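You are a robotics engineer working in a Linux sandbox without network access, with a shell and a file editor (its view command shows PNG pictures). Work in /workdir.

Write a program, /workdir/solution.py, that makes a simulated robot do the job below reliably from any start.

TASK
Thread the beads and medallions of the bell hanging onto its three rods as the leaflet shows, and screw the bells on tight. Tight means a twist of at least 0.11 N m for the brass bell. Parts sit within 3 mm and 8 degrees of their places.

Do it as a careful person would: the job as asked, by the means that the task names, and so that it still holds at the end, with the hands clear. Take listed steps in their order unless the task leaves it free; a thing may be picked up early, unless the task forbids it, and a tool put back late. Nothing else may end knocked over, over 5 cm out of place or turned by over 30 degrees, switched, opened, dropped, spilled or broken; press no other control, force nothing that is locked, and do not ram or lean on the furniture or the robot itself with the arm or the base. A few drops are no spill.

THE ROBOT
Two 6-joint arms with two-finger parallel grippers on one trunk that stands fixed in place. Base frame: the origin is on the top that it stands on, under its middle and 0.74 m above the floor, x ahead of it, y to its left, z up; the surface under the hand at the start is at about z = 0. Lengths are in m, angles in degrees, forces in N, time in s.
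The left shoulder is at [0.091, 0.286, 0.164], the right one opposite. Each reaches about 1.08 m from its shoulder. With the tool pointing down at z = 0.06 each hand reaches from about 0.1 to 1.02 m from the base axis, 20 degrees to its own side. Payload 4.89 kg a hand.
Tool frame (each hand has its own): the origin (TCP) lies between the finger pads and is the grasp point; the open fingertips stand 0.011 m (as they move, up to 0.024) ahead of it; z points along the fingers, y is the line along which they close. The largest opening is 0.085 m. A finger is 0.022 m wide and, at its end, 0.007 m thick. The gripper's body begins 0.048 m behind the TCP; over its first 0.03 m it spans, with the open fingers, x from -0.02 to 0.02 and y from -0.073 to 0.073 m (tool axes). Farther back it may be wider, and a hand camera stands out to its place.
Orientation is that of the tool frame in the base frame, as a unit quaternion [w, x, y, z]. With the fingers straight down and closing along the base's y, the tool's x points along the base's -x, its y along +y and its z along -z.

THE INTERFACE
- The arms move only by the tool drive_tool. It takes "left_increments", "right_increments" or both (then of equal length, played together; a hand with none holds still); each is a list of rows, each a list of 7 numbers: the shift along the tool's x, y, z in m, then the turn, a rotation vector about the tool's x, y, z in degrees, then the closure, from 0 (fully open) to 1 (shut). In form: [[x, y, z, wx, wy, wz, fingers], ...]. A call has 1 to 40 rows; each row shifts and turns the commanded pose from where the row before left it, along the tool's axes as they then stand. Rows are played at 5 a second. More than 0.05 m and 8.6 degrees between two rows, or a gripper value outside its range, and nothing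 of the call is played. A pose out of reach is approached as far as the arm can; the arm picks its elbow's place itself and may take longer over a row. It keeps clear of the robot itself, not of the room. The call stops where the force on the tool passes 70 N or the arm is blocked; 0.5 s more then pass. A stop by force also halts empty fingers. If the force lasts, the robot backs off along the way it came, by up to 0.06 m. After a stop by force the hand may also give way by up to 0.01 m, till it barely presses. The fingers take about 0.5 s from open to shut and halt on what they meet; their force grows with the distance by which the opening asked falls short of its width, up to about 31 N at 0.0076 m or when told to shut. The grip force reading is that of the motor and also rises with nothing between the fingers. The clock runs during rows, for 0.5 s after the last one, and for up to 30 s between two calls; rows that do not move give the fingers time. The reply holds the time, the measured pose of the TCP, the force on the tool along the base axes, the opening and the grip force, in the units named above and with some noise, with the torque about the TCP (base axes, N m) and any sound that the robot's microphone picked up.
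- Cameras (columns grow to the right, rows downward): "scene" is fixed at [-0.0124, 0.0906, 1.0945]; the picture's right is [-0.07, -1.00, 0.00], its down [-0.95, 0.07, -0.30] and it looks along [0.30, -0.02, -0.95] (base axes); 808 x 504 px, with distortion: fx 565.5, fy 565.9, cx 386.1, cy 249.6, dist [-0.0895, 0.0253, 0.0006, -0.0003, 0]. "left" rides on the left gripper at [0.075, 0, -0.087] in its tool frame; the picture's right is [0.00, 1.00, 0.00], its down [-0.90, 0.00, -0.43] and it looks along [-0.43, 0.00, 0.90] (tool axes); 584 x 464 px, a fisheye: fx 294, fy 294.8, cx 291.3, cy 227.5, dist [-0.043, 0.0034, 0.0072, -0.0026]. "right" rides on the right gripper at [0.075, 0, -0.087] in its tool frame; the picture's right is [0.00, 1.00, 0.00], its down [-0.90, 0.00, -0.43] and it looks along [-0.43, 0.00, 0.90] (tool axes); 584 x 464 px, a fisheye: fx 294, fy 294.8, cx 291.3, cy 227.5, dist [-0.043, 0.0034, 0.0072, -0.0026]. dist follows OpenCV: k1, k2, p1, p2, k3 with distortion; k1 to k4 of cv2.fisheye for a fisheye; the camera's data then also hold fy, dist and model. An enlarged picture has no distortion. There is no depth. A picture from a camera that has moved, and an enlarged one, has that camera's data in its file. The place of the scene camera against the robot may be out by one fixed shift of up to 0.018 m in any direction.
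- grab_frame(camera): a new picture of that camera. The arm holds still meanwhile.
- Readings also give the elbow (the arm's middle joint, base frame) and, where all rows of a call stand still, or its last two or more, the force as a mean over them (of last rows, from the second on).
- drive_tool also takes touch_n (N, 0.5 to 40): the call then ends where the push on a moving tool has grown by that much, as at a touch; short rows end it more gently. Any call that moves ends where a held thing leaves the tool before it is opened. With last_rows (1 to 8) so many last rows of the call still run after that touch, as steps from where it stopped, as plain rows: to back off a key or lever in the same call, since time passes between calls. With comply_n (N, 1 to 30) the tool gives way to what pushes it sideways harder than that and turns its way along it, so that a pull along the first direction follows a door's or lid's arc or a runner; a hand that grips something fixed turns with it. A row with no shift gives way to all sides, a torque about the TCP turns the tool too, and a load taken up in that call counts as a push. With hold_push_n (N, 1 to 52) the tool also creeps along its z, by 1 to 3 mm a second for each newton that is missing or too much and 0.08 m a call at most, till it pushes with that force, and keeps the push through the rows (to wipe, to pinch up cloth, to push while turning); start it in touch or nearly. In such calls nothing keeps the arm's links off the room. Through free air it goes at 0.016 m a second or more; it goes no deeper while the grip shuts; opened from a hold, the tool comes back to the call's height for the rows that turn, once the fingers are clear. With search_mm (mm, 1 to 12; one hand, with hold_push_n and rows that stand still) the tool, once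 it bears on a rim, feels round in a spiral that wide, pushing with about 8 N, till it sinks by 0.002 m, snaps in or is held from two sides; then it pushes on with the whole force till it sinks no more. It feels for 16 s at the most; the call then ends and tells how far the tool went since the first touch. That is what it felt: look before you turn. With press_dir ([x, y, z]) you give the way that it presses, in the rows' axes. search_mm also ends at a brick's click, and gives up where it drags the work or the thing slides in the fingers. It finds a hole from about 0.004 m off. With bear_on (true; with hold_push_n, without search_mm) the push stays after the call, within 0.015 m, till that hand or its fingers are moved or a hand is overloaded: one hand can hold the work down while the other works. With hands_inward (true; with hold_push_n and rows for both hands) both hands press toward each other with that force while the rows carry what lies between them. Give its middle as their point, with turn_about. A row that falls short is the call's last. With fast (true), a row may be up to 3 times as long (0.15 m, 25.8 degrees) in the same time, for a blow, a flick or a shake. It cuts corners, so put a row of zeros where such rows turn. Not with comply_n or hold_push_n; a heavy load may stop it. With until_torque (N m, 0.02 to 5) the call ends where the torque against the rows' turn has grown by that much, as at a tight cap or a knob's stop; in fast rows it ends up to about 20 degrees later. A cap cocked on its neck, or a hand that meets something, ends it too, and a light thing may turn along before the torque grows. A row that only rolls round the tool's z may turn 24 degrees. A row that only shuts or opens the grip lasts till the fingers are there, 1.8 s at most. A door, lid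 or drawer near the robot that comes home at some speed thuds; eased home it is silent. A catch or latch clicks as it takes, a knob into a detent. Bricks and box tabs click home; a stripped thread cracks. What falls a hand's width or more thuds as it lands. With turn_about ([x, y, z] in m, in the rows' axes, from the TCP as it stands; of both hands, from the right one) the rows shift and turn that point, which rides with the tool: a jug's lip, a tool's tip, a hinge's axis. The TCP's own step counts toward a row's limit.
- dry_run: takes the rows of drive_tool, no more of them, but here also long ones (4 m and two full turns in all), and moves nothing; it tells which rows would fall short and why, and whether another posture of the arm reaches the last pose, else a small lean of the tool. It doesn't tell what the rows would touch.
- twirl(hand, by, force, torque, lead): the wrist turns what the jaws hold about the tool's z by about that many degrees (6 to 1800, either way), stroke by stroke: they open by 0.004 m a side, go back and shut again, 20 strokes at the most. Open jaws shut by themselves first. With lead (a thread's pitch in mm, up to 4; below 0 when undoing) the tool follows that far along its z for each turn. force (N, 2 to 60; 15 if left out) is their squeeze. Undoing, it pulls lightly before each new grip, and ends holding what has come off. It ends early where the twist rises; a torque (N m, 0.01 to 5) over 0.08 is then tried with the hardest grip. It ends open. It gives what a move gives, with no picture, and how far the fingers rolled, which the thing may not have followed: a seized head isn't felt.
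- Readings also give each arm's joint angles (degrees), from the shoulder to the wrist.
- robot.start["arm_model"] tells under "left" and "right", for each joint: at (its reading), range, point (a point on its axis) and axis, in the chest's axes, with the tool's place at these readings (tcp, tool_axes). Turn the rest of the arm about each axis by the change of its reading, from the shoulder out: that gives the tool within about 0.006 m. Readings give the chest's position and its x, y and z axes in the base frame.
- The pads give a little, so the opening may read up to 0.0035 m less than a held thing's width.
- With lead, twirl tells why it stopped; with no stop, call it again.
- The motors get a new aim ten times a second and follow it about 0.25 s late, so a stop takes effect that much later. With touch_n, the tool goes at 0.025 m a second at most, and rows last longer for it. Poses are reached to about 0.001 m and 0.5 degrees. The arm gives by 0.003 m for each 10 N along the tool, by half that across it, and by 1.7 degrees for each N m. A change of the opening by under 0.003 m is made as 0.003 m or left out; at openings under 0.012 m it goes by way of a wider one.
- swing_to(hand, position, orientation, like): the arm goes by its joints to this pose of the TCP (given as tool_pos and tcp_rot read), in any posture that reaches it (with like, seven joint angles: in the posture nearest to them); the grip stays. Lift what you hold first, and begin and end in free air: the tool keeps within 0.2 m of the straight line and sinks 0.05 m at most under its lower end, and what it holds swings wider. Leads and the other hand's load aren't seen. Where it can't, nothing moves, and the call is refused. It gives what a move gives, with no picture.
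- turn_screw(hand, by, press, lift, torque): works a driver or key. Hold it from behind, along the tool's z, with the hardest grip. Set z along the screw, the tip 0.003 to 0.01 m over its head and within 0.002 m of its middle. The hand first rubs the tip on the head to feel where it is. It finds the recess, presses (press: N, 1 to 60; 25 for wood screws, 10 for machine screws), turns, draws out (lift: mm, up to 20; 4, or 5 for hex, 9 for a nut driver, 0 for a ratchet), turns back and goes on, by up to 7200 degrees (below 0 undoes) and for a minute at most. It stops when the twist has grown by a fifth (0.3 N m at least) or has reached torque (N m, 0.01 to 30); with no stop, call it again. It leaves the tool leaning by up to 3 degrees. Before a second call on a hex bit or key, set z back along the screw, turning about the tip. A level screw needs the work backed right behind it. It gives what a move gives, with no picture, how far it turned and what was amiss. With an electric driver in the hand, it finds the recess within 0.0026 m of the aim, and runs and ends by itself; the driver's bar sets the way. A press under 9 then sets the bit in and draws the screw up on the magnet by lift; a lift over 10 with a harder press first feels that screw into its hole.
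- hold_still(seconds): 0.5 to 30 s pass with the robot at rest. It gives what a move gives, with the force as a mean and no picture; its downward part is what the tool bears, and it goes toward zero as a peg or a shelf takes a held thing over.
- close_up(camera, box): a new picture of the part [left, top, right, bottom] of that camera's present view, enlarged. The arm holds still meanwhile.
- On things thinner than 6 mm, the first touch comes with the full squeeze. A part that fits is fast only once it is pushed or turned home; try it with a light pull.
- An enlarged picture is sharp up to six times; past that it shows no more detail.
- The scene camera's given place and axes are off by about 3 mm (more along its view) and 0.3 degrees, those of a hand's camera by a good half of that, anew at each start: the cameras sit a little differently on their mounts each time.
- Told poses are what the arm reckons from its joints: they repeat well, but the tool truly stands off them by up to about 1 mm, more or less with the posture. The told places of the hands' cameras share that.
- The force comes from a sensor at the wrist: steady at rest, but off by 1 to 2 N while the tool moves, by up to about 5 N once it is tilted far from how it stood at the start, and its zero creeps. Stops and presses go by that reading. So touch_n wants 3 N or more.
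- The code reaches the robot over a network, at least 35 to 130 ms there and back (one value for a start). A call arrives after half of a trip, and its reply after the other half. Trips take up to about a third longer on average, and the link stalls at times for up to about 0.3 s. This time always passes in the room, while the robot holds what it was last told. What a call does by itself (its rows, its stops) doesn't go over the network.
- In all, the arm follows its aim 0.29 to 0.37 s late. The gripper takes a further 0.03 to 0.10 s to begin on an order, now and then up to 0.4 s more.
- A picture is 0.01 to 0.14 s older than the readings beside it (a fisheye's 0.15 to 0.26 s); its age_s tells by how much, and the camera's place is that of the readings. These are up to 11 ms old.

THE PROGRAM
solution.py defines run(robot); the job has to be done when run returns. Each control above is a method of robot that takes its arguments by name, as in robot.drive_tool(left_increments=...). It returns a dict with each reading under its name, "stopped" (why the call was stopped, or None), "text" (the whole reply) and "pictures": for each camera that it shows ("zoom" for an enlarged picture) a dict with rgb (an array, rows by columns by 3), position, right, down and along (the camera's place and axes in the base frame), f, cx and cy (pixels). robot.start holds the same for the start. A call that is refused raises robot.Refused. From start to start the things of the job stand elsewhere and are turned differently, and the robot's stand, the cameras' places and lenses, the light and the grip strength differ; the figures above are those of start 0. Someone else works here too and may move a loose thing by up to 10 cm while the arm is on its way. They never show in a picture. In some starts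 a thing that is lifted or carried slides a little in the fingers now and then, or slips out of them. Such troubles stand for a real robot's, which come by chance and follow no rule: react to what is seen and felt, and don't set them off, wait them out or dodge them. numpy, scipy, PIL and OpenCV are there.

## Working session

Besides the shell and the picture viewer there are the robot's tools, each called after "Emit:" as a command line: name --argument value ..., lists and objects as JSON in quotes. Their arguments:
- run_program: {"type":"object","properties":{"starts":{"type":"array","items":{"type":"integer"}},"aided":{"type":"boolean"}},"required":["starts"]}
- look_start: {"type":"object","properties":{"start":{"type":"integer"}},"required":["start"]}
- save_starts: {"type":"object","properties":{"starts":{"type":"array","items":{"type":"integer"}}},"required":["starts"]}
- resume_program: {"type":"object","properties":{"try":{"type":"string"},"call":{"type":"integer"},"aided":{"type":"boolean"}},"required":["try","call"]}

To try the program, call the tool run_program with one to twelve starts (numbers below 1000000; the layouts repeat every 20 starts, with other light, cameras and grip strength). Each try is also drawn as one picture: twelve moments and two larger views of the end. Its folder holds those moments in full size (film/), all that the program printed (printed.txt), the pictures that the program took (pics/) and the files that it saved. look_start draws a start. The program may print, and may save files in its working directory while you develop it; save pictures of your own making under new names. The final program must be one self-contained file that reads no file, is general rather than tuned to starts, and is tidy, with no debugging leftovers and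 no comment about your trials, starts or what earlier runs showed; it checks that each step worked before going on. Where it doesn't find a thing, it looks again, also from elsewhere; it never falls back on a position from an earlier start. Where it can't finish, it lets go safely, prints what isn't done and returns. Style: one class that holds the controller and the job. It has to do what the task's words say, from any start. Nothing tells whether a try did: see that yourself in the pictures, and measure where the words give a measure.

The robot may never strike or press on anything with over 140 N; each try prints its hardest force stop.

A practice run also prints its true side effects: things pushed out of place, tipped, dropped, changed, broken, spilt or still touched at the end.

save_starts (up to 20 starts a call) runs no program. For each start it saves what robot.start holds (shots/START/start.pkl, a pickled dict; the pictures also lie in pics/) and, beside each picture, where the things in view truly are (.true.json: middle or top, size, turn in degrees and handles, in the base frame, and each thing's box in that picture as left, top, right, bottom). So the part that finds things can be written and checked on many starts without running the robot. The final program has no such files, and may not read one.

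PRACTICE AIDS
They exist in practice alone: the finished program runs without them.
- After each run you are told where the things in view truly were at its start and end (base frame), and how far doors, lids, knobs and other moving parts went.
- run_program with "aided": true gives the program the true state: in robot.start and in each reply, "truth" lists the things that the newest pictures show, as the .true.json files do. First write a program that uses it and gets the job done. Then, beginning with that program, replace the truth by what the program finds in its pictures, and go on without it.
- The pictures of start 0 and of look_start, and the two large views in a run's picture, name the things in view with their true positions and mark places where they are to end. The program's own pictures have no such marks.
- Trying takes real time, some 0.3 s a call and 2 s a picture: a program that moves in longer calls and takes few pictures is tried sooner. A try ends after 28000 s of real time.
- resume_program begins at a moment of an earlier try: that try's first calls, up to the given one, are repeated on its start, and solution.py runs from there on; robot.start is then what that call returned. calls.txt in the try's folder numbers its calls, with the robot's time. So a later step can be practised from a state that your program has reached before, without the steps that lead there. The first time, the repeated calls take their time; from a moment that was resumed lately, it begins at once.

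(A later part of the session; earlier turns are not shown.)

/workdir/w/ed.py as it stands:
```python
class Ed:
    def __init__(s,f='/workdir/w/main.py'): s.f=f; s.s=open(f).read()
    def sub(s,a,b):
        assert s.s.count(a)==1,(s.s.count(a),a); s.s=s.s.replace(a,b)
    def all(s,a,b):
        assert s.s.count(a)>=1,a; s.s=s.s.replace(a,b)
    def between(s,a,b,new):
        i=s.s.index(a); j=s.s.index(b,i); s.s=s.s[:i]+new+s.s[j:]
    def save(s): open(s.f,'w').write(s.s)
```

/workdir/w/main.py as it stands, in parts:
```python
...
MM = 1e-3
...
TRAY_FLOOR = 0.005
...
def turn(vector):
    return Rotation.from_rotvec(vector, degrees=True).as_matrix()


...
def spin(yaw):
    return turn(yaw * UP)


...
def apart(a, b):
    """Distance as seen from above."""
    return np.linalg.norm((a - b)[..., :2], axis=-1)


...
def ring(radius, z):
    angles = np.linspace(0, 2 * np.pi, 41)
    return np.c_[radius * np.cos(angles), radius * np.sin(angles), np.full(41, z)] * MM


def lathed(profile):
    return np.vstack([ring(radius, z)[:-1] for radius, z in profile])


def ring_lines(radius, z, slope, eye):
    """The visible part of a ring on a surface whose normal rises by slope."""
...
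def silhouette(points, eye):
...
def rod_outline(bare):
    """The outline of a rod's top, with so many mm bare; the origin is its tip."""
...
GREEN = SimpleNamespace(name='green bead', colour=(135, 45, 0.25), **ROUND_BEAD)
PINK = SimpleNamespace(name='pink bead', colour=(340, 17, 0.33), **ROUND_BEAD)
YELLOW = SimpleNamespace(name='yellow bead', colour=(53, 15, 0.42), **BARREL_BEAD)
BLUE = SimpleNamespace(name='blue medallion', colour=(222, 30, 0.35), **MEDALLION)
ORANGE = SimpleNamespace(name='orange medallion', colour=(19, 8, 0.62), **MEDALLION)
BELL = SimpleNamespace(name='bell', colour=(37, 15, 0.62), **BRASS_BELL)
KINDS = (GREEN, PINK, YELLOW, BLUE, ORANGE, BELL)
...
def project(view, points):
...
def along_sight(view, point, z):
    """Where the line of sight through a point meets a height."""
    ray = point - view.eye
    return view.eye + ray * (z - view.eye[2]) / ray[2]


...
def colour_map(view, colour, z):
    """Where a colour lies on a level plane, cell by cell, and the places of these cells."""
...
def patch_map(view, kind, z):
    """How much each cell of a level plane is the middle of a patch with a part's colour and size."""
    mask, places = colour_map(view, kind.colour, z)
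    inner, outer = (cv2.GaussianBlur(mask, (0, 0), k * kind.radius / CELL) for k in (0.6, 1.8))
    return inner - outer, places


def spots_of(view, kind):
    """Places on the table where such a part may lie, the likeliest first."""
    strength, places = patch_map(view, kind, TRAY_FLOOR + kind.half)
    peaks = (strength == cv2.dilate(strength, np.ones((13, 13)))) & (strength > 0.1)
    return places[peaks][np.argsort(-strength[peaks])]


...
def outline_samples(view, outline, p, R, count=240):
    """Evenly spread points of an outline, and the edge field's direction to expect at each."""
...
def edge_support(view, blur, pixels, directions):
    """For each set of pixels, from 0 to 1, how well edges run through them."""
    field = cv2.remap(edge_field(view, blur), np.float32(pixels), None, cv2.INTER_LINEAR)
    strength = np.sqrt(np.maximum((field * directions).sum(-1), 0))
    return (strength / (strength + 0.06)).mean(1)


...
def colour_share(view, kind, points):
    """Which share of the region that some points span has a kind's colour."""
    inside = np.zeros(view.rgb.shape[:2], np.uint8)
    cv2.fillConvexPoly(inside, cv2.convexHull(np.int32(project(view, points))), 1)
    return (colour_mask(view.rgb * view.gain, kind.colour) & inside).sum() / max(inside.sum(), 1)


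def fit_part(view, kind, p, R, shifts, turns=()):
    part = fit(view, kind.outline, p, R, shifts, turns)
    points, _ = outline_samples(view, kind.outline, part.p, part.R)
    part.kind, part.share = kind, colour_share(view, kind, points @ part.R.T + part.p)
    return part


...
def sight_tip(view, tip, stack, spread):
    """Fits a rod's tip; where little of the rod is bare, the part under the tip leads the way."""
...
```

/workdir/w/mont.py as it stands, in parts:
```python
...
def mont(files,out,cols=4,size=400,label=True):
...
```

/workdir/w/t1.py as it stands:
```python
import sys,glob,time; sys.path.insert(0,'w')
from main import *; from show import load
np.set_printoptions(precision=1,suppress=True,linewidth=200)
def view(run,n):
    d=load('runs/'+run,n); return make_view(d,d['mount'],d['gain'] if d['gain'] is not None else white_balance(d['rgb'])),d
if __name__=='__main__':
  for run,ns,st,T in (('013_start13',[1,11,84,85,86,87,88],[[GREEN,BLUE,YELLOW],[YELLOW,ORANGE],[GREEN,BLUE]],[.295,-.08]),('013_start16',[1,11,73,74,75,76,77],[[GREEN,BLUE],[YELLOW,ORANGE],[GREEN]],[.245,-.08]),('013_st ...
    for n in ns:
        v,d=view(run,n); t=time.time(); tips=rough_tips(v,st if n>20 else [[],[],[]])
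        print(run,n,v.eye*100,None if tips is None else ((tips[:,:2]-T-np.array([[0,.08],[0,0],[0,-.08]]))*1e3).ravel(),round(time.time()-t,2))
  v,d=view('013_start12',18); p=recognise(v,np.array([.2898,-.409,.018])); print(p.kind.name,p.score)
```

View /workdir/w/a.png

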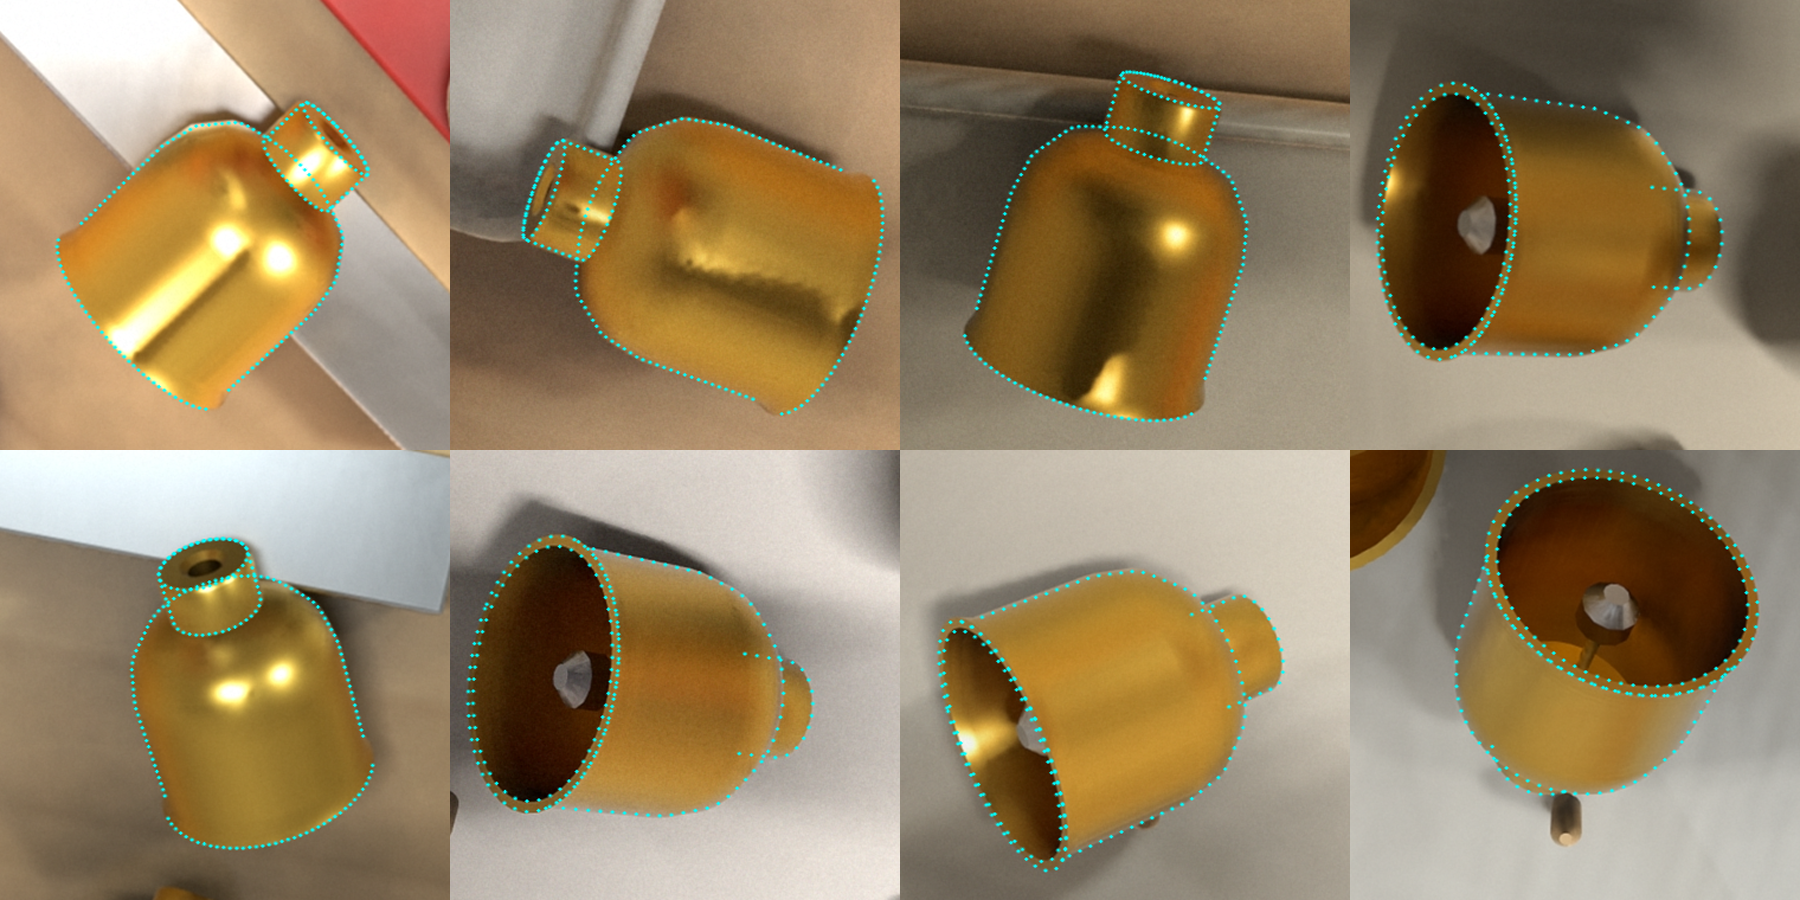

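```bash
cd /workdir; python3 - <<'E'
import sys; sys.path.insert(0,'w')
from ed import Ed
e=Ed()
e.between("def bell_outline(eye):","def rod_outline(bare):",'''def covered(lines, eye, discs):
    """Which lines lie behind one of some discs (radius, z) about the axis."""
    points = lines.mean(1)
    radius, z = np.transpose(discs)[:, :, None] * MM
    share = (z - points[:, 2]) / (eye[2] - points[:, 2])
    return ((share > 1e-4) & (apart(points + share[..., None] * (eye - points), 0) < radius)).any(0)


def bell_outline(eye):
    neck = [(6.1, -18), (6.1, -14.5), (6.1, -11)]
    cup = [(6.1, -11), (10.4, -9.4), (13.6, -5.4), (14.8, -0.5), (14.85, 7), (14.9, 15.3), (14.9, 18)]
    skirt = silhouette(lathed(cup), eye)
    outside = np.vstack([skirt[skirt[:, :, 2].min(1) < 17 * MM], silhouette(lathed(neck), eye),
                         silhouette(lathed([(15.66, 18)]), eye), ring_lines(2.4, -18, -90, eye)])
    clapper = lathed([(1.5, 15.1), (3.4, 12.9), (3.4, 10.2)])
    inside = np.vstack([ring_lines(10, -7.4, 90, eye), silhouette(clapper, eye), ring_lines(1.5, 15.1, 90, eye)])
    return np.vstack([outside[~covered(outside, eye, np.array(neck + cup) - [0.2, 0])],
                      inside[covered(inside, eye, [(14.4, 18)])], ring_lines(14.44, 18, 90, eye)])


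''')
e.between("def recognise(view, spot):","def sight_tip(",'''def orientations(kind):
    """Evenly spread ways in which a part may lie."""
    for tilt in range(0, 181 if kind is BELL else 91, 15):
        count = max(round(28 * np.sin(np.radians(tilt))), 1)
        for yaw in np.arange(count) * 360 / count:
            R = spin(yaw) @ turn(tilt * X)
            yield from [R @ turn(90 * X) @ turn(roll * Y) for roll in (0, 11, 22, 34)] if kind.flat else [R]


def search(view, kind, spot):
    """Fits a part in any orientation to what lies near a spot."""
    shifts = np.c_[np.mgrid[-12:13:1.5, -12:13:1.5].reshape(2, -1).T * MM, np.zeros(17 * 17)]
    steps = (project(view, spot + shifts) - project(view, spot))[:, None]
    guesses = []
    for R in orientations(kind):
        points, directions = outline_samples(view, kind.outline, spot, R, 100)
        merit = edge_support(view, 5, project(view, points @ R.T + spot) + steps, directions)
        guesses.append((merit.max(), spot + shifts[merit.argmax()], R))
    guesses.sort(key=lambda guess: -guess[0])
    return max((refit(view, kind, p, R) for _, p, R in guesses[:6]), key=lambda part: part.score)


def refit(view, kind, p, R, spread=1.5):
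    """Fits a part with all freedom, from a pose that is nearly right."""
    sight = (p - view.eye) / np.linalg.norm(p - view.eye)
    return fit_part(view, kind, p, R, [spread * X, spread * Y, 6 * sight], 5 * R.T[:3 if kind.flat else 2])


def recognise(view, spot):
    """The part that best explains what rests near a spot, or None."""
    parts = [search(view, kind, spot) for kind in KINDS if colour_share(view, kind, spot + ring(18, 0)) > 0.1]
    return max(filter(convincing, parts), key=lambda part: part.score, default=None)


''')
e.save()
E
cat > w/cases.py <<'E'
import sys,re,glob,pickle; sys.path.insert(0,'w')
from t1 import *
KEY={'green':GREEN,'pink':PINK,'yellow':YELLOW,'blue':BLUE,'orange':ORANGE,'brass':BELL}
def nearest(v,d):
    T=[t for t in d['truth'] if t['name'].split()[0] in KEY]
    if not T: return None
    c=np.array(v.rgb.shape[1::-1])/2
    t=min(T,key=lambda t: np.linalg.norm(project(v,np.array(t['centre']))-c))
    return t if np.linalg.norm(project(v,np.array(t['centre']))-c)<90 else None
def fallen():
    out=[]
    for f in sorted(glob.glob('runs/015_start*/events.txt')):
        run=f.split('/')[1]
        for l in open(f):
            if 'DROP' in l and 'pic' in l:
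                n=int(l.split()[-1]); c=[float(x) for x in re.findall(r'-> \[(.*?)\]',l)[0].split()]
                if c[0]<0.1: continue
                out.append((run,n+1,'far',c))
                if c[0]<0.38 or c[1]>0.05: out.append((run,n+2,'near',c))
    return out
def upright(pat='runs/016_start2[0-5]'):
    out=[]
    for f in sorted(glob.glob(pat+'/log.txt')):
        run=f.split('/')[1]; mode=None
        for l in open(f):
            m=re.search(r' > (\w+)',l)
            if m: mode={'survey':'far','look_closely':'near'}.get(m[1])
            if '*** survey' in l or '*** look_closely' in l: mode=None
            m=re.search(r'close_up pic (\d+)',l)
            if m and mode: out.append((run,int(m[1]),mode,None))
    return out
E
cat > w/t4.py <<'E'
import sys; sys.path.insert(0,'w')
import os; os.environ['OMP_NUM_THREADS']='1'; os.environ['OPENBLAS_NUM_THREADS']='1'
from cases import *; from mont import mont
from multiprocessing import Pool
cv2.setNumThreads(1)
def one(case):
    run,n,mode,c=case; v,d=view(run,n)
    t=nearest(v,d) if c is None else min(d['truth'],key=lambda t: np.linalg.norm(np.array(t['centre'])-c))
    if t is None or t['name'].split()[0] not in KEY: return None
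    c=np.array(t['centre']); kind=KEY[t['name'].split()[0]]
    spot=along_sight(v,c,0.016)+np.r_[np.random.default_rng(n).normal(0,0.003,2),0]
    t0=time.time(); part=search(v,kind,spot); dt=time.time()-t0
    tilt=np.degrees(np.arccos(part.R[2,2])); tt=t['tilt']
    if kind is not BELL: tilt,tt=min(tilt,180-tilt),min(tt,180-tt)
    if kind.flat: tilt=np.degrees(np.arccos(abs(part.R[2,1])))
    im=v.rgb[:,:,::-1].copy(); pts,_=outline_samples(v,kind.outline,part.p,part.R,160)
    for u in project(v,pts@part.R.T+part.p): cv2.circle(im,tuple(np.int32(u*16)),16,(255,255,0),-1,cv2.LINE_AA,4)
    u=np.clip(project(v,c).astype(int),170,584-170); im=im[u[1]-170:u[1]+170,u[0]-170:u[0]+170].copy()
    cv2.putText(im,f"{run[9:]}:{n} {part.score:.2f} c{part.share:.2f}",(4,22),0,0.8,(255,0,255),2)
    return dict(run=run,n=n,mode=mode,kind=kind.name,err=(part.p-c)*1e3,tilt=tilt,tt=tt,score=part.score,share=part.share,dt=dt,im=im,flat=kind.flat)
if __name__=='__main__':
    cases=fallen() if sys.argv[1]=='f' else upright()
    with Pool(2) as P: R=[r for r in P.map(one,cases) if r]
    bad=[r for r in R if np.linalg.norm(r['err'][:2])>5 or abs(r['err'][2])>9 or (not r['flat'] and abs(r['tilt']-r['tt'])>10) or r['score']<0.55 or r['share']<0.35]
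    for r in bad: print(r['run'],r['n'],r['mode'],r['kind'],r['err'],round(r['tilt']),r['tt'],round(r['score'],2),round(r['share'],2))
    for mode in ('far','near'):
        for k in KINDS:
            S=[r for r in R if r['mode']==mode and r['kind']==k.name and not any(r is b for b in bad)]
            if S: print(mode,k.name,len(S),'err',np.mean([r['err'] for r in S],0),'sd',np.std([r['err'] for r in S],0),'tilt err %.1f'%np.std([r['tilt']-r['tt'] for r in S]),'score %.2f %.2f'%(min(r['score'] for r in S),np.median([r['score'] for r in S])),'share %.2f'%min(r['share'] for r in S),'dt %.1f'%np.mean([r['dt'] for r in S]))
    print(len(R),len(bad))
    if bad: mont([r['im'] for r in bad[:35]],'w/a.png',7,255)
E
time python3 w/t4.py f
```

```text
015_start1 46 far green bead [-1.8 -2.7 13.6] 85 80 0.79 0.69
015_start1 61 far blue medallion [-10.6  -8.6   5.5] 89 90 0.34 0.0
015_start12 93 near yellow bead [-1.5 -0.1  1.5] 88 88 0.77 0.34
015_start2 67 far blue medallion [  9.4   6.2 -36.9] 78 0 0.49 0.96
015_start2 68 near blue medallion [ 26.4  17.4 -58.4] 29 0 0.51 0.67
015_start2 79 far yellow bead [2.6 5.3 1.2] 23 88 0.62 0.6
015_start4 89 far yellow bead [ 0.2 -0.9 10.6] 46 88 0.58 0.71
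015_start5 80 far yellow bead [ 2.7 -0.3 -9.7] 9 0 0.82 0.93
015_start6 61 far green bead [2.2 2.9 9.8] 68 63 0.76 0.73
015_start6 71 far orange medallion [0.8 0.7 9.7] 14 90 0.71 0.43
015_start6 81 far yellow bead [ 2.4 -1.5 10.4] 40 88 0.62 0.72
015_start6 88 far yellow bead [ 1.5 -5.6  4. ] 12 88 0.61 0.64
015_start9 77 far yellow bead [  5.3  -0.1 -11. ] 10 0 0.82 0.95
015_start9 84 far yellow bead [-18.5  -5.6  -2.8] 31 88 0.57 0.47
015_start9 85 near yellow bead [ 0.2  0.2 -0.7] 87 88 0.52 0.51
far green bead 6 err [-0.2 -0.1 -0.8] sd [0.3 0.1 1.8] tilt err 1.2 score 0.78 0.85 share 0.73 dt 0.9
far pink bead 5 err [-0.2 -0.2 -0.2] sd [0.5 0.3 2.2] tilt err 1.3 score 0.75 0.79 share 0.75 dt 1.0
far yellow bead 13 err [-0.4 -0.1  0.7] sd [1.1 0.8 2.7] tilt err 3.0 score 0.75 0.79 share 0.66 dt 0.9
far blue medallion 12 err [ 0.2 -0.1  0.2] sd [1.7 0.7 3.2] tilt err 63.6 score 0.74 0.78 share 0.43 dt 1.5
far orange medallion 4 err [-0.2 -0.3  1.7] sd [0.7 0.3 2.6] tilt err 61.3 score 0.58 0.67 share 0.36 dt 1.6
far bell 23 err [ 0.1 -0.1  0.8] sd [0.8 0.8 2.2] tilt err 1.1 score 0.68 0.76 share 0.51 dt 1.3
near green bead 6 err [ 0.2  0.3 -1. ] sd [0.5 0.3 0.7] tilt err 1.0 score 0.70 0.77 share 0.77 dt 1.0
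near pink bead 3 err [-0.5  0.3 -0.8] sd [0.7 0.3 0.8] tilt err 1.2 score 0.73 0.73 share 0.90 dt 0.9
near yellow bead 15 err [-0.4  0.2  0.5] sd [0.8 0.5 0.9] tilt err 0.2 score 0.73 0.78 share 0.41 dt 1.0
near blue medallion 5 err [-0.7  0.3  0.8] sd [0.5 0.6 0.4] tilt err 87.9 score 0.74 0.78 share 0.46 dt 1.6
near orange medallion 3 err [ 0.4 -0.5  0.1] sd [1.  0.1 0.3] tilt err 70.4 score 0.57 0.70 share 0.42 dt 1.6
near bell 20 err [-0.3 -0.1  0.9] sd [0.5 0.5 1. ] tilt err 0.9 score 0.66 0.75 share 0.74 dt 1.3
130 15
real	1m22.198s
user	2m33.663s
sys	0m3.099s
```

View /workdir/w/a.png

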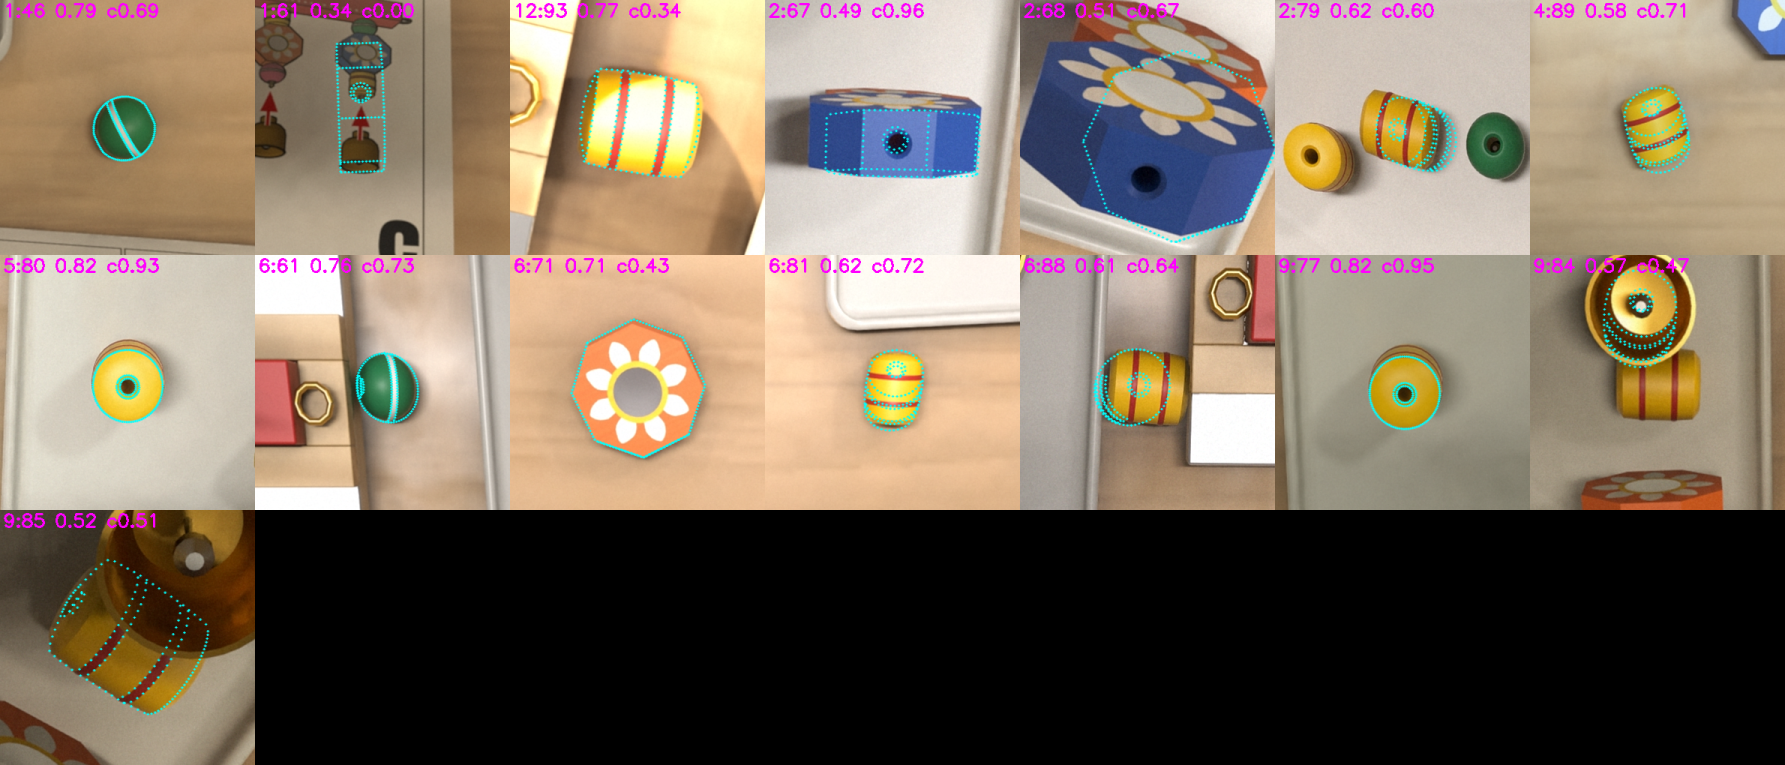

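```bash
cd /workdir; python3 - <<'E'
import sys; sys.path.insert(0,'w')
from ed import Ed
e=Ed()
e.between("def orientations(kind):","def refit(",'''def orientations(kind, tilt):
    """Evenly spread ways in which a part may lie with its bore, or a medallion's y axis, at some tilt."""
    count = max(round(28 * np.sin(np.radians(tilt))), 1)
    for yaw in np.arange(count) * 360 / count:
        R = spin(yaw) @ turn(tilt * X)
        yield from [R @ turn(90 * X) @ turn(roll * Y) for roll in (0, 11, 22, 34)] if kind.flat else [R]


def search(view, kind, spot):
    """Fits a part in any orientation to what lies near a spot."""
    shifts = np.c_[np.mgrid[-12:13:1.5, -12:13:1.5].reshape(2, -1).T * MM, np.zeros(17 * 17)]
    steps = (project(view, spot + shifts) - project(view, spot))[:, None]

    def placed(R):
        points, directions = outline_samples(view, kind.outline, spot, R, 100)
        merit = edge_support(view, 5, project(view, points @ R.T + spot) + steps, directions)
        return SimpleNamespace(p=spot + shifts[merit.argmax()], R=R, score=merit.max())

    tilts = range(0, 181 if kind is BELL else 91, 15)
    guesses = [best_of(map(placed, orientations(kind, tilt))) for tilt in tilts]
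    return best_of(refit(view, kind, guess.p, guess.R) for guess in guesses)


''')
e.sub("def convincing(part,",'''def best_of(fits):
    return max(fits, key=lambda found: found.score, default=None)


def convincing(part,''')
e.sub("return max(filter(convincing, parts), key=lambda part: part.score, default=None)","return best_of(filter(convincing, parts))")
e.save()
E
time python3 w/t4.py f; python3 w/t4.py u
```

```text
015_start1 46 far green bead [-1.7 -2.5 12.7] 84 80 0.79 0.7
015_start1 61 far blue medallion [-3.4 -0.9  1.6] 65 90 0.34 0.0
015_start12 93 near yellow bead [-1.5 -0.1  1.5] 88 88 0.77 0.34
015_start2 67 far blue medallion [  9.4   6.2 -36.9] 78 0 0.49 0.96
015_start2 68 near blue medallion [ 29.7  18.7 -68. ] 7 0 0.42 0.68
015_start5 80 far yellow bead [ 2.7 -0.3 -9.7] 9 0 0.82 0.93
015_start6 61 far green bead [2.2 2.9 9.8] 68 63 0.76 0.73
015_start6 71 far orange medallion [ 0.8  0.7 10. ] 14 90 0.71 0.43
015_start6 81 far yellow bead [ 2.4 -1.5 10.4] 40 88 0.62 0.72
015_start9 77 far yellow bead [  5.3  -0.1 -11. ] 10 0 0.82 0.95
015_start9 84 far yellow bead [-20.9  -1.7   4.2] 25 88 0.58 0.48
015_start9 85 near yellow bead [  2.    1.2 -11.4] 90 88 0.36 0.41
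015_start9 96 far bell [-0.5  0.4  1. ] 81 60 0.69 0.9
far green bead 6 err [-0.1 -0.1 -1.3] sd [0.4 0.1 2.2] tilt err 1.5 score 0.78 0.85 share 0.73 dt 1.0
far pink bead 5 err [-0.2 -0.2 -0.2] sd [0.5 0.3 2.2] tilt err 1.3 score 0.75 0.79 share 0.75 dt 1.0
far yellow bead 16 err [-0.3 -0.2  0.9] sd [1.1 0.8 2.6] tilt err 2.9 score 0.75 0.79 share 0.66 dt 1.0
far blue medallion 12 err [ 0.2 -0.   0.5] sd [1.6 0.7 2.6] tilt err 63.1 score 0.76 0.78 share 0.43 dt 1.7
far orange medallion 4 err [-0.1 -0.4  1.3] sd [0.6 0.3 2.7] tilt err 61.2 score 0.58 0.65 share 0.36 dt 1.7
far bell 22 err [ 0.1 -0.1  0.7] sd [0.8 0.8 2.3] tilt err 1.2 score 0.68 0.77 share 0.51 dt 1.9
near green bead 6 err [ 0.2  0.3 -1. ] sd [0.5 0.3 0.7] tilt err 1.1 score 0.70 0.77 share 0.77 dt 1.0
near pink bead 3 err [-0.4  0.2 -1.2] sd [0.8 0.4 1.2] tilt err 1.1 score 0.73 0.73 share 0.91 dt 1.1
near yellow bead 15 err [-0.4  0.2  0.5] sd [0.8 0.4 0.8] tilt err 0.3 score 0.73 0.78 share 0.41 dt 1.1
near blue medallion 5 err [-0.   0.6 -0.5] sd [1.5 0.6 2.6] tilt err 87.0 score 0.58 0.78 share 0.46 dt 1.7
near orange medallion 3 err [ 0.4 -0.5  0.1] sd [1.  0.1 0.4] tilt err 70.4 score 0.57 0.70 share 0.42 dt 1.7
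near bell 20 err [-0.3 -0.1  0.9] sd [0.5 0.5 1. ] tilt err 0.9 score 0.66 0.75 share 0.74 dt 2.0
130 13
016_start20 20 far bell [ 0.9  0.6 -9.6] 1 0 0.85 0.54
016_start20 41 far yellow bead [ 2.9  1.4 -6.6] 11 0 0.77 0.95
016_start20 42 far yellow bead [  4.9  -4.9 -13.1] 14 0 0.81 0.94
016_start21 27 far bell [ 2.2  4.2 -1.3] 166 0 0.81 0.57
016_start21 42 far yellow bead [ 0.1  1.4 -0.9] 12 0 0.78 0.8
016_start22 37 far yellow bead [ 2.8  3.8 -9.1] 10 0 0.82 0.96
016_start22 39 far yellow bead [  3.6  -3.1 -10.9] 11 0 0.84 0.92
016_start23 43 far yellow bead [  3.2  -3.4 -11.1] 11 0 0.82 0.93
016_start24 21 far bell [0.6 4.  2.1] 167 0 0.8 0.67
016_start24 44 far yellow bead [  6.3   6.6 -16.5] 18 0 0.76 0.92
016_start24 45 far yellow bead [  4.5  -2.8 -13.4] 16 0 0.77 0.93
016_start24 59 near blue medallion [ 2.1  6.1 -3.5] 86 0 0.51 0.91
016_start25 41 far yellow bead [ 3.9  3.  -6.8] 12 0 0.76 0.94
016_start25 42 far yellow bead [  5.8  -4.1 -13.6] 15 0 0.79 0.9
far green bead 12 err [-0.3 -0.  -0.8] sd [0.6 0.7 0.7] tilt err 0.7 score 0.85 0.86 share 0.87 dt 1.0
far pink bead 6 err [ 0.   0.  -0.7] sd [0.3 0.8 1.9] tilt err 0.9 score 0.79 0.80 share 0.91 dt 1.0
far yellow bead 8 err [ 0.3  0.2 -2.1] sd [1.4 1.5 3.3] tilt err 3.6 score 0.79 0.83 share 0.80 dt 1.0
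far blue medallion 12 err [ 0.1  0.4 -0.6] sd [0.6 0.5 0.7] tilt err 0.1 score 0.74 0.79 share 0.72 dt 1.6
far orange medallion 6 err [ 0.3  0.3 -1.1] sd [0.7 0.3 0.6] tilt err 0.1 score 0.77 0.79 share 0.51 dt 1.6
far bell 13 err [ 0.3  0.7 -1.9] sd [0.7 0.6 3.6] tilt err 0.4 score 0.82 0.84 share 0.46 dt 1.9
near green bead 12 err [ 0.3  0.4 -1.2] sd [0.7 0.6 0.9] tilt err 0.6 score 0.76 0.78 share 0.88 dt 1.0
near pink bead 6 err [-0.3  0.2 -0.9] sd [0.3 0.6 0.3] tilt err 0.2 score 0.71 0.73 share 0.91 dt 1.0
near yellow bead 18 err [-0.7  0.3  0.1] sd [0.6 0.7 0.3] tilt err 0.1 score 0.76 0.78 share 0.80 dt 1.0
near blue medallion 11 err [ 0.1 -0.3  0.4] sd [0.5 0.3 0.3] tilt err 0.1 score 0.77 0.80 share 0.88 dt 1.7
near orange medallion 6 err [-0.   0.2  0.1] sd [0.4 1.3 0.9] tilt err 0.3 score 0.62 0.76 share 0.80 dt 1.6
near bell 18 err [-0.5  0.2  0.6] sd [0.4 0.5 0.2] tilt err 0.1 score 0.75 0.78 share 0.78 dt 1.9
142 14
real	1m40.245s
user	3m8.344s
sys	0m4.004s
```

```bash
cd /workdir; cat > w/t5.py <<'E'
import sys; sys.path.insert(0,'w')
from cases import *; from mont import mont
ims=[]
for run,n,mode,c in fallen():
    if mode!='far': continue
    v,d=view(run,n-1); c=np.array(c)
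    t=min(d['truth'],key=lambda t: np.linalg.norm(np.array(t['centre'])-c))
    if t['name'].split()[0] not in KEY: continue
    kind=KEY[t['name'].split()[0]]
    S=spots_of(v,kind)
    dist=apart(S,along_sight(v,c,TRAY_FLOOR+kind.half))*1e3 if len(S) else np.array([999])
    st,pl=patch_map(v,kind,TRAY_FLOOR+kind.half); near=apart(pl,along_sight(v,c,TRAY_FLOOR+kind.half))<0.012
    if dist.min()>7 or dist.argmin()>2 or st[near].max()<0.2: print(run,n,kind.name,t['tilt'],'miss %.0f rank %d of %d strength %.2f'%(dist.min(),dist.argmin(),len(S),st[near].max()))
E
python3 w/t5.py
```

```text
015_start1 61 blue medallion 90 miss 360 rank 0 of 1 strength 0.00
015_start1 70 blue medallion 90 miss 16 rank 0 of 2 strength 0.16
015_start12 64 blue medallion 90 miss 18 rank 1 of 2 strength 0.16
015_start12 75 blue medallion 90 miss 16 rank 1 of 2 strength 0.14
015_start12 104 bell 94 miss 5 rank 3 of 6 strength 0.40
015_start2 74 blue medallion 90 miss 15 rank 1 of 3 strength 0.10
015_start2 104 bell 60 miss 2 rank 3 of 9 strength 0.50
015_start4 71 blue medallion 90 miss 15 rank 2 of 3 strength 0.19
015_start4 99 bell 108 miss 10 rank 4 of 5 strength 0.41
015_start4 105 bell 60 miss 3 rank 3 of 11 strength 0.55
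015_start5 64 blue medallion 83 miss 16 rank 1 of 2 strength 0.09
015_start5 74 blue medallion 90 miss 16 rank 1 of 2 strength 0.15
015_start5 101 bell 0 miss 35 rank 2 of 10 strength 0.13
015_start5 107 bell 60 miss 24 rank 0 of 9 strength 0.50
015_start6 71 orange medallion 90 miss 999 rank 0 of 0 strength 0.07
015_start6 76 blue medallion 90 miss 14 rank 1 of 2 strength 0.18
015_start6 106 bell 9 miss 6 rank 3 of 12 strength 0.33
015_start7 68 orange medallion 90 miss 17 rank 0 of 7 strength 0.16
015_start7 84 pink bead 0 miss 1 rank 3 of 4 strength 0.58
015_start7 90 yellow bead 92 miss 0 rank 4 of 5 strength 0.36
015_start9 61 blue medallion 115 miss 14 rank 1 of 2 strength 0.30
015_start9 72 blue medallion 90 miss 17 rank 1 of 2 strength 0.13
```

```bash
cd /workdir; python3 - <<'E'
import sys; sys.path.insert(0,'w')
from ed import Ed
e=Ed()
e.sub('''    mask, places = colour_map(view, kind.colour, z)
    inner, outer''','''    mask, places = colour_map(view, kind.colour, z)
    if kind.flat:
        flower = cv2.getStructuringElement(cv2.MORPH_ELLIPSE, (9, 9))
        mask = np.float32(binary_fill_holes(cv2.morphologyEx(mask, cv2.MORPH_CLOSE, flower)))
    inner, outer''')
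e.sub("from scipy.optimize","from scipy.ndimage import binary_fill_holes\nfrom scipy.optimize")
e.save()
E
python3 w/t5.py; cat > w/t6.py <<'E'
import sys; sys.path.insert(0,'w')
from cases import *; from mont import mont
ims=[]
for run,n,kind,c in (('015_start6',70,ORANGE,[.544,-.031,.008]),('015_start7',67,ORANGE,[.371,-.241,.008]),('015_start2',73,BLUE,[.388,-.072,.008]),('015_start5',63,BLUE,[.384,-.297,.018]),('015_start6',105,BELL,[.3,-.2,.02]),('015_start4',104,BELL,[.4,-.2,.02])):
    v,d=view(run,n); m,pl=colour_map(v,kind.colour,0.02)
    im=cv2.remap(v.rgb,np.float32(project(v,pl)),None,cv2.INTER_LINEAR)[:,:,::-1]
    i,j=np.unravel_index(apart(pl,np.array(c)).argmin(),m.shape); r=40 if kind.flat else 120
    sl=np.s_[max(i-r,0):i+r,max(j-r,0):j+r]
    ims+=[cv2.resize(im[sl],(400,400),interpolation=0),cv2.resize(np.uint8(np.dstack([m[sl]*255]*3)),(400,400),interpolation=0)]
mont(ims,'w/a.png',4,400)
E
python3 w/t6.py
```

```text
015_start1 61 blue medallion 90 miss 360 rank 0 of 1 strength 0.00
015_start12 104 bell 94 miss 5 rank 3 of 6 strength 0.40
015_start2 104 bell 60 miss 2 rank 3 of 9 strength 0.50
015_start4 99 bell 108 miss 10 rank 4 of 5 strength 0.41
015_start4 105 bell 60 miss 3 rank 3 of 11 strength 0.55
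015_start5 64 blue medallion 83 miss 13 rank 1 of 2 strength 0.17
015_start5 74 blue medallion 90 miss 15 rank 1 of 2 strength 0.21
015_start5 101 bell 0 miss 35 rank 2 of 10 strength 0.13
015_start5 107 bell 60 miss 24 rank 0 of 9 strength 0.50
015_start6 71 orange medallion 90 miss 15 rank 0 of 1 strength 0.10
015_start6 106 bell 9 miss 6 rank 3 of 12 strength 0.33
015_start7 68 orange medallion 90 miss 17 rank 0 of 7 strength 0.26
015_start7 84 pink bead 0 miss 1 rank 3 of 4 strength 0.58
015_start7 90 yellow bead 92 miss 0 rank 4 of 5 strength 0.36
```

View /workdir/w/a.png

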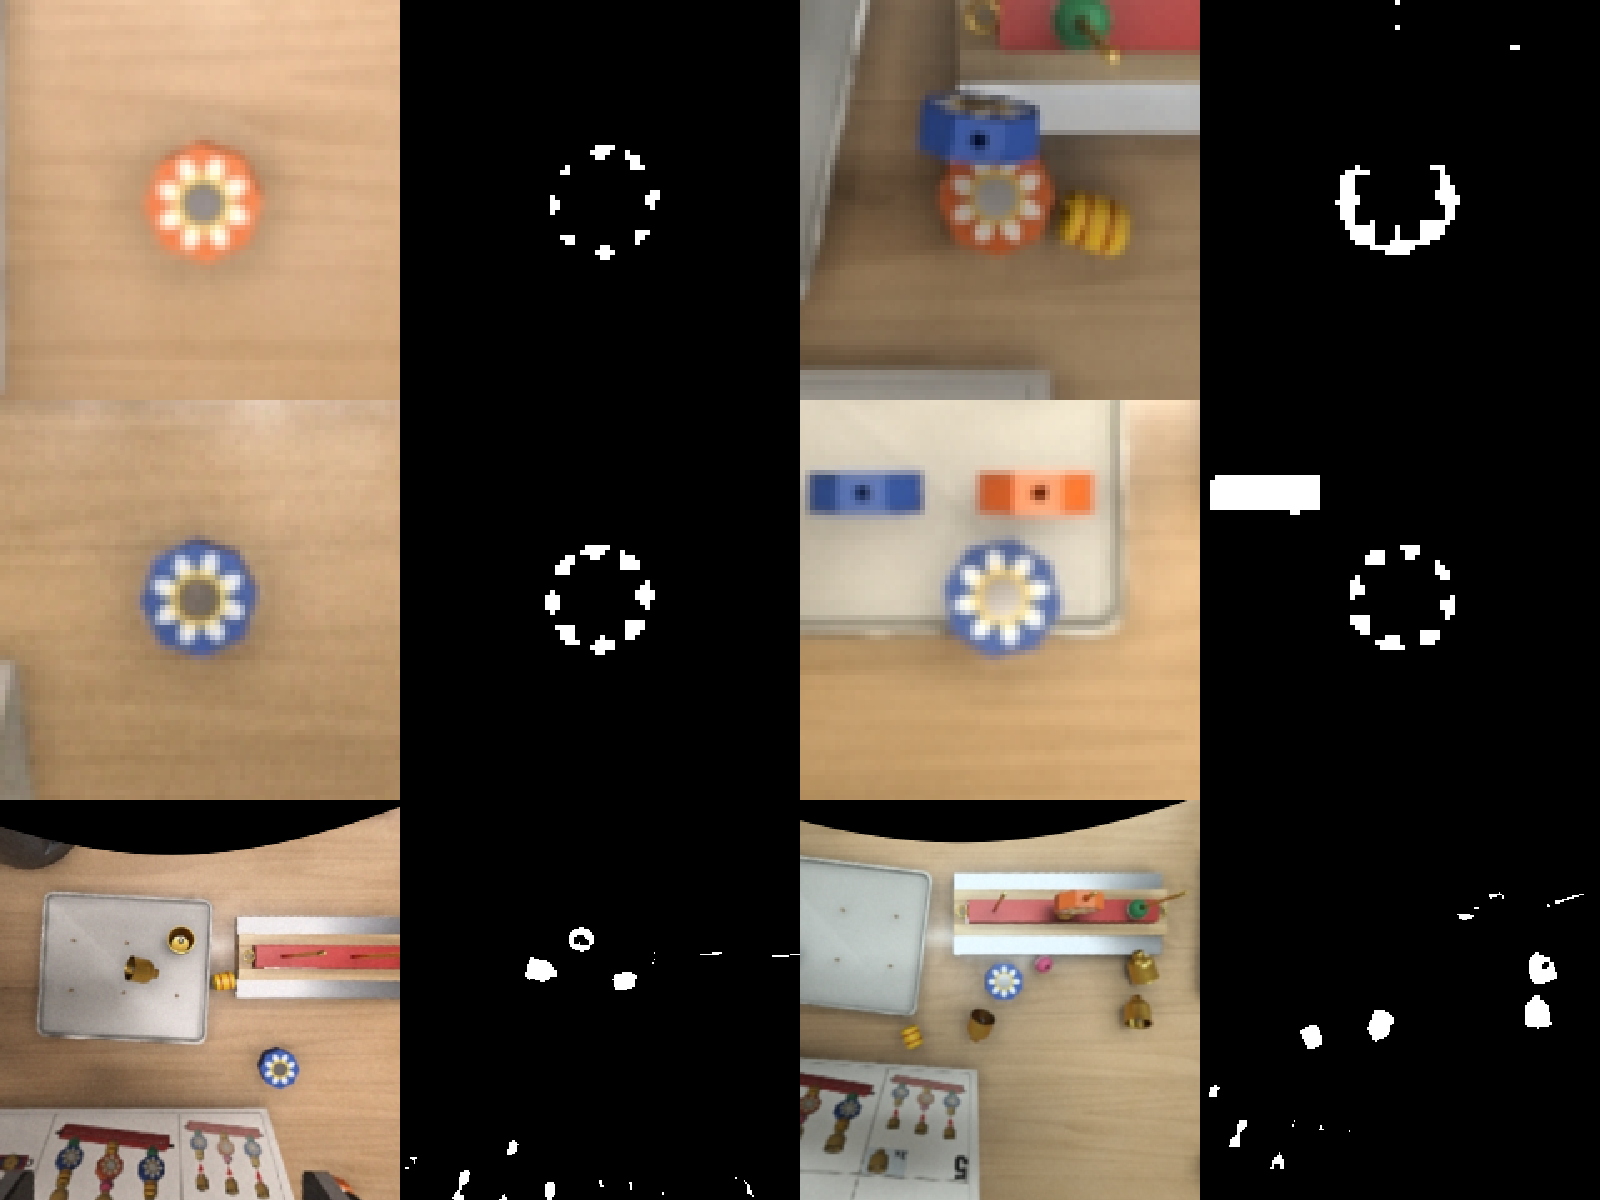

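```bash
cd /workdir; python3 - <<'E'
import sys; sys.path.insert(0,'w')
from ed import Ed
e=Ed()
e.between("    if kind.flat:\n        flower","    inner, outer",'''    if kind.flat:
        mask = filled(mask)
''')
e.sub("def patch_map(",'''def filled(mask):
    """Joins the specks of colour that stand round a medallion's white flower."""
    reach = np.ones((7, 7))
    groups, _ = cv2.findContours(cv2.dilate(np.uint8(mask), reach), cv2.RETR_EXTERNAL, cv2.CHAIN_APPROX_SIMPLE)
    hulls = np.zeros_like(mask)
    for group in groups:
        cv2.fillConvexPoly(hulls, cv2.convexHull(group), 1)
    return cv2.erode(hulls, reach)


def patch_map(''')
e.sub("from scipy.ndimage import binary_fill_holes\n","")
e.sub("colour=(19, 8, 0.62)","colour=(19, 8, 0.56)")
e.save()
E
python3 w/t5.py; cat > w/t7.py <<'E'
import sys; sys.path.insert(0,'w')
from cases import *
import collections
W=collections.defaultdict(list)
for f in sorted(glob.glob('runs/01[456]_start*/log.txt')):
    run=f.split('/')[1]; L=open(f).read().split('\n'); k=0
    for i,l in enumerate(L):
        if '> survey' in l and k<2:
            k+=1; n=int(re.search(r'grab_frame pic (\d+)','\n'.join(L[i:i+30]))[1]); v,d=view(run,n)
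            for kind in KINDS:
                T=[np.array(t['centre']) for t in d['truth'] if KEY.get(t['name'].split()[0]) is kind and abs(t['centre'][1]-v.eye[1])<0.2]
                if not T: continue
                S=spots_of(v,kind)
                for c in T:
                    dist=apart(S,c)*1e3 if len(S) else np.array([999]); W[kind.name].append((dist.min(),dist.argmin(),len(S)))
                    if dist.min()>9 or dist.argmin()>len(T)+2: print(run,n,kind.name,dist.min().round(),dist.argmin(),len(S))
for k,a in W.items(): print(k,len(a),np.mean(a,0),np.max(a,0))
E
python3 w/t7.py
```

```text
015_start1 61 blue medallion 90 miss 360 rank 0 of 1 strength 0.00
015_start12 104 bell 94 miss 5 rank 3 of 6 strength 0.40
015_start2 104 bell 60 miss 2 rank 3 of 9 strength 0.50
015_start4 99 bell 108 miss 10 rank 4 of 5 strength 0.41
015_start4 105 bell 60 miss 3 rank 3 of 11 strength 0.55
015_start5 101 bell 0 miss 35 rank 2 of 10 strength 0.13
015_start5 107 bell 60 miss 24 rank 0 of 9 strength 0.50
015_start6 106 bell 9 miss 6 rank 3 of 12 strength 0.33
015_start7 84 pink bead 0 miss 1 rank 3 of 4 strength 0.58
015_start7 90 yellow bead 92 miss 0 rank 4 of 5 strength 0.36
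014_start0 11 bell 10.0 1 10
014_start12 11 bell 10.0 2 10
014_start13 11 bell 11.0 5 9
014_start14 11 bell 11.0 3 11
014_start14 11 bell 3.0 6 11
014_start15 11 bell 10.0 3 9
014_start16 11 bell 12.0 5 12
014_start16 11 bell 9.0 6 12
014_start17 11 bell 11.0 5 9
014_start18 11 bell 10.0 5 9
014_start19 11 bell 11.0 4 10
014_start19 11 bell 7.0 7 10
014_start3 11 bell 9.0 4 7
014_start8 11 bell 11.0 1 8
015_start1 11 bell 10.0 5 8
015_start12 11 bell 10.0 3 9
015_start2 11 bell 11.0 6 10
015_start4 11 bell 10.0 2 8
015_start5 11 bell 11.0 5 9
015_start5 11 bell 7.0 6 9
015_start6 21 bell 10.0 3 9
015_start9 11 bell 11.0 5 9
016_start20 11 bell 11.0 1 8
016_start21 11 bell 10.0 2 8
016_start22 11 bell 12.0 4 7
016_start23 11 bell 10.0 4 9
016_start25 11 bell 13.0 5 6
016_start25 11 bell 70.0 0 6
016_start26 21 bell 11.0 1 10
016_start26 21 bell 9.0 5 10
016_start27 11 bell 11.0 2 9
016_start28 11 bell 12.0 1 8
016_start29 11 bell 10.0 4 9
016_start30 11 bell 9.0 3 10
016_start31 11 bell 10.0 6 9
blue medallion 62 [2.6 0.7 3.7] [6.1 3.  6. ]
orange medallion 31 [1.8 1.1 5.8] [3.5 2.  9. ]
bell 93 [6.9 2.1 9. ] [69.9  7.  12. ]
green bead 62 [1.4 0.6 2.1] [3.6 2.  3. ]
pink bead 31 [1.2 0.3 1.3] [2.7 3.  4. ]
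yellow bead 93 [1.5 1.  3.8] [5.1 3.  5. ]
```

```bash
cd /workdir; python3 - <<'E'
import sys; sys.path.insert(0,'w')
from ed import Ed
e=Ed()
e.sub('''    if kind.flat:
        mask = filled(mask)
''','''    mask = filled(mask, 7 if kind.flat else 3)
''')
e.sub('''def filled(mask):
    """Joins the specks of colour that stand round a medallion's white flower."""
    reach = np.ones((7, 7))
''','''def filled(mask, gap):
    """Joins the specks of colour that stand round a white flower or a gleam, over gaps of so many cells."""
    reach = np.ones((gap, gap))
''')
e.save()
E
python3 w/t5.py; python3 w/t7.py
```

```text
015_start1 61 blue medallion 90 miss 360 rank 0 of 1 strength 0.00
015_start1 98 bell 60 miss 7 rank 1 of 9 strength 0.54
015_start4 99 bell 108 miss 6 rank 4 of 5 strength 0.51
015_start5 101 bell 0 miss 26 rank 0 of 11 strength 0.39
015_start5 107 bell 60 miss 13 rank 0 of 10 strength 0.54
015_start7 84 pink bead 0 miss 1 rank 3 of 4 strength 0.58
015_start9 84 yellow bead 92 miss 9 rank 0 of 7 strength 0.61
015_start9 90 bell 180 miss 8 rank 1 of 5 strength 0.61
015_start2 11 bell 9.0 3 10
016_start25 11 bell 11.0 3 8
blue medallion 62 [2.6 0.7 3.7] [6.1 3.  6. ]
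orange medallion 31 [1.8 1.1 5.8] [3.5 2.  9. ]
bell 93 [ 4.   1.  10.1] [10.6  4.  15. ]
green bead 62 [1.4 0.7 2.3] [3.6 2.  3. ]
pink bead 31 [1.1 0.4 1.4] [2.7 3.  4. ]
yellow bead 93 [1.5 1.  4. ] [3.6 3.  5. ]
```

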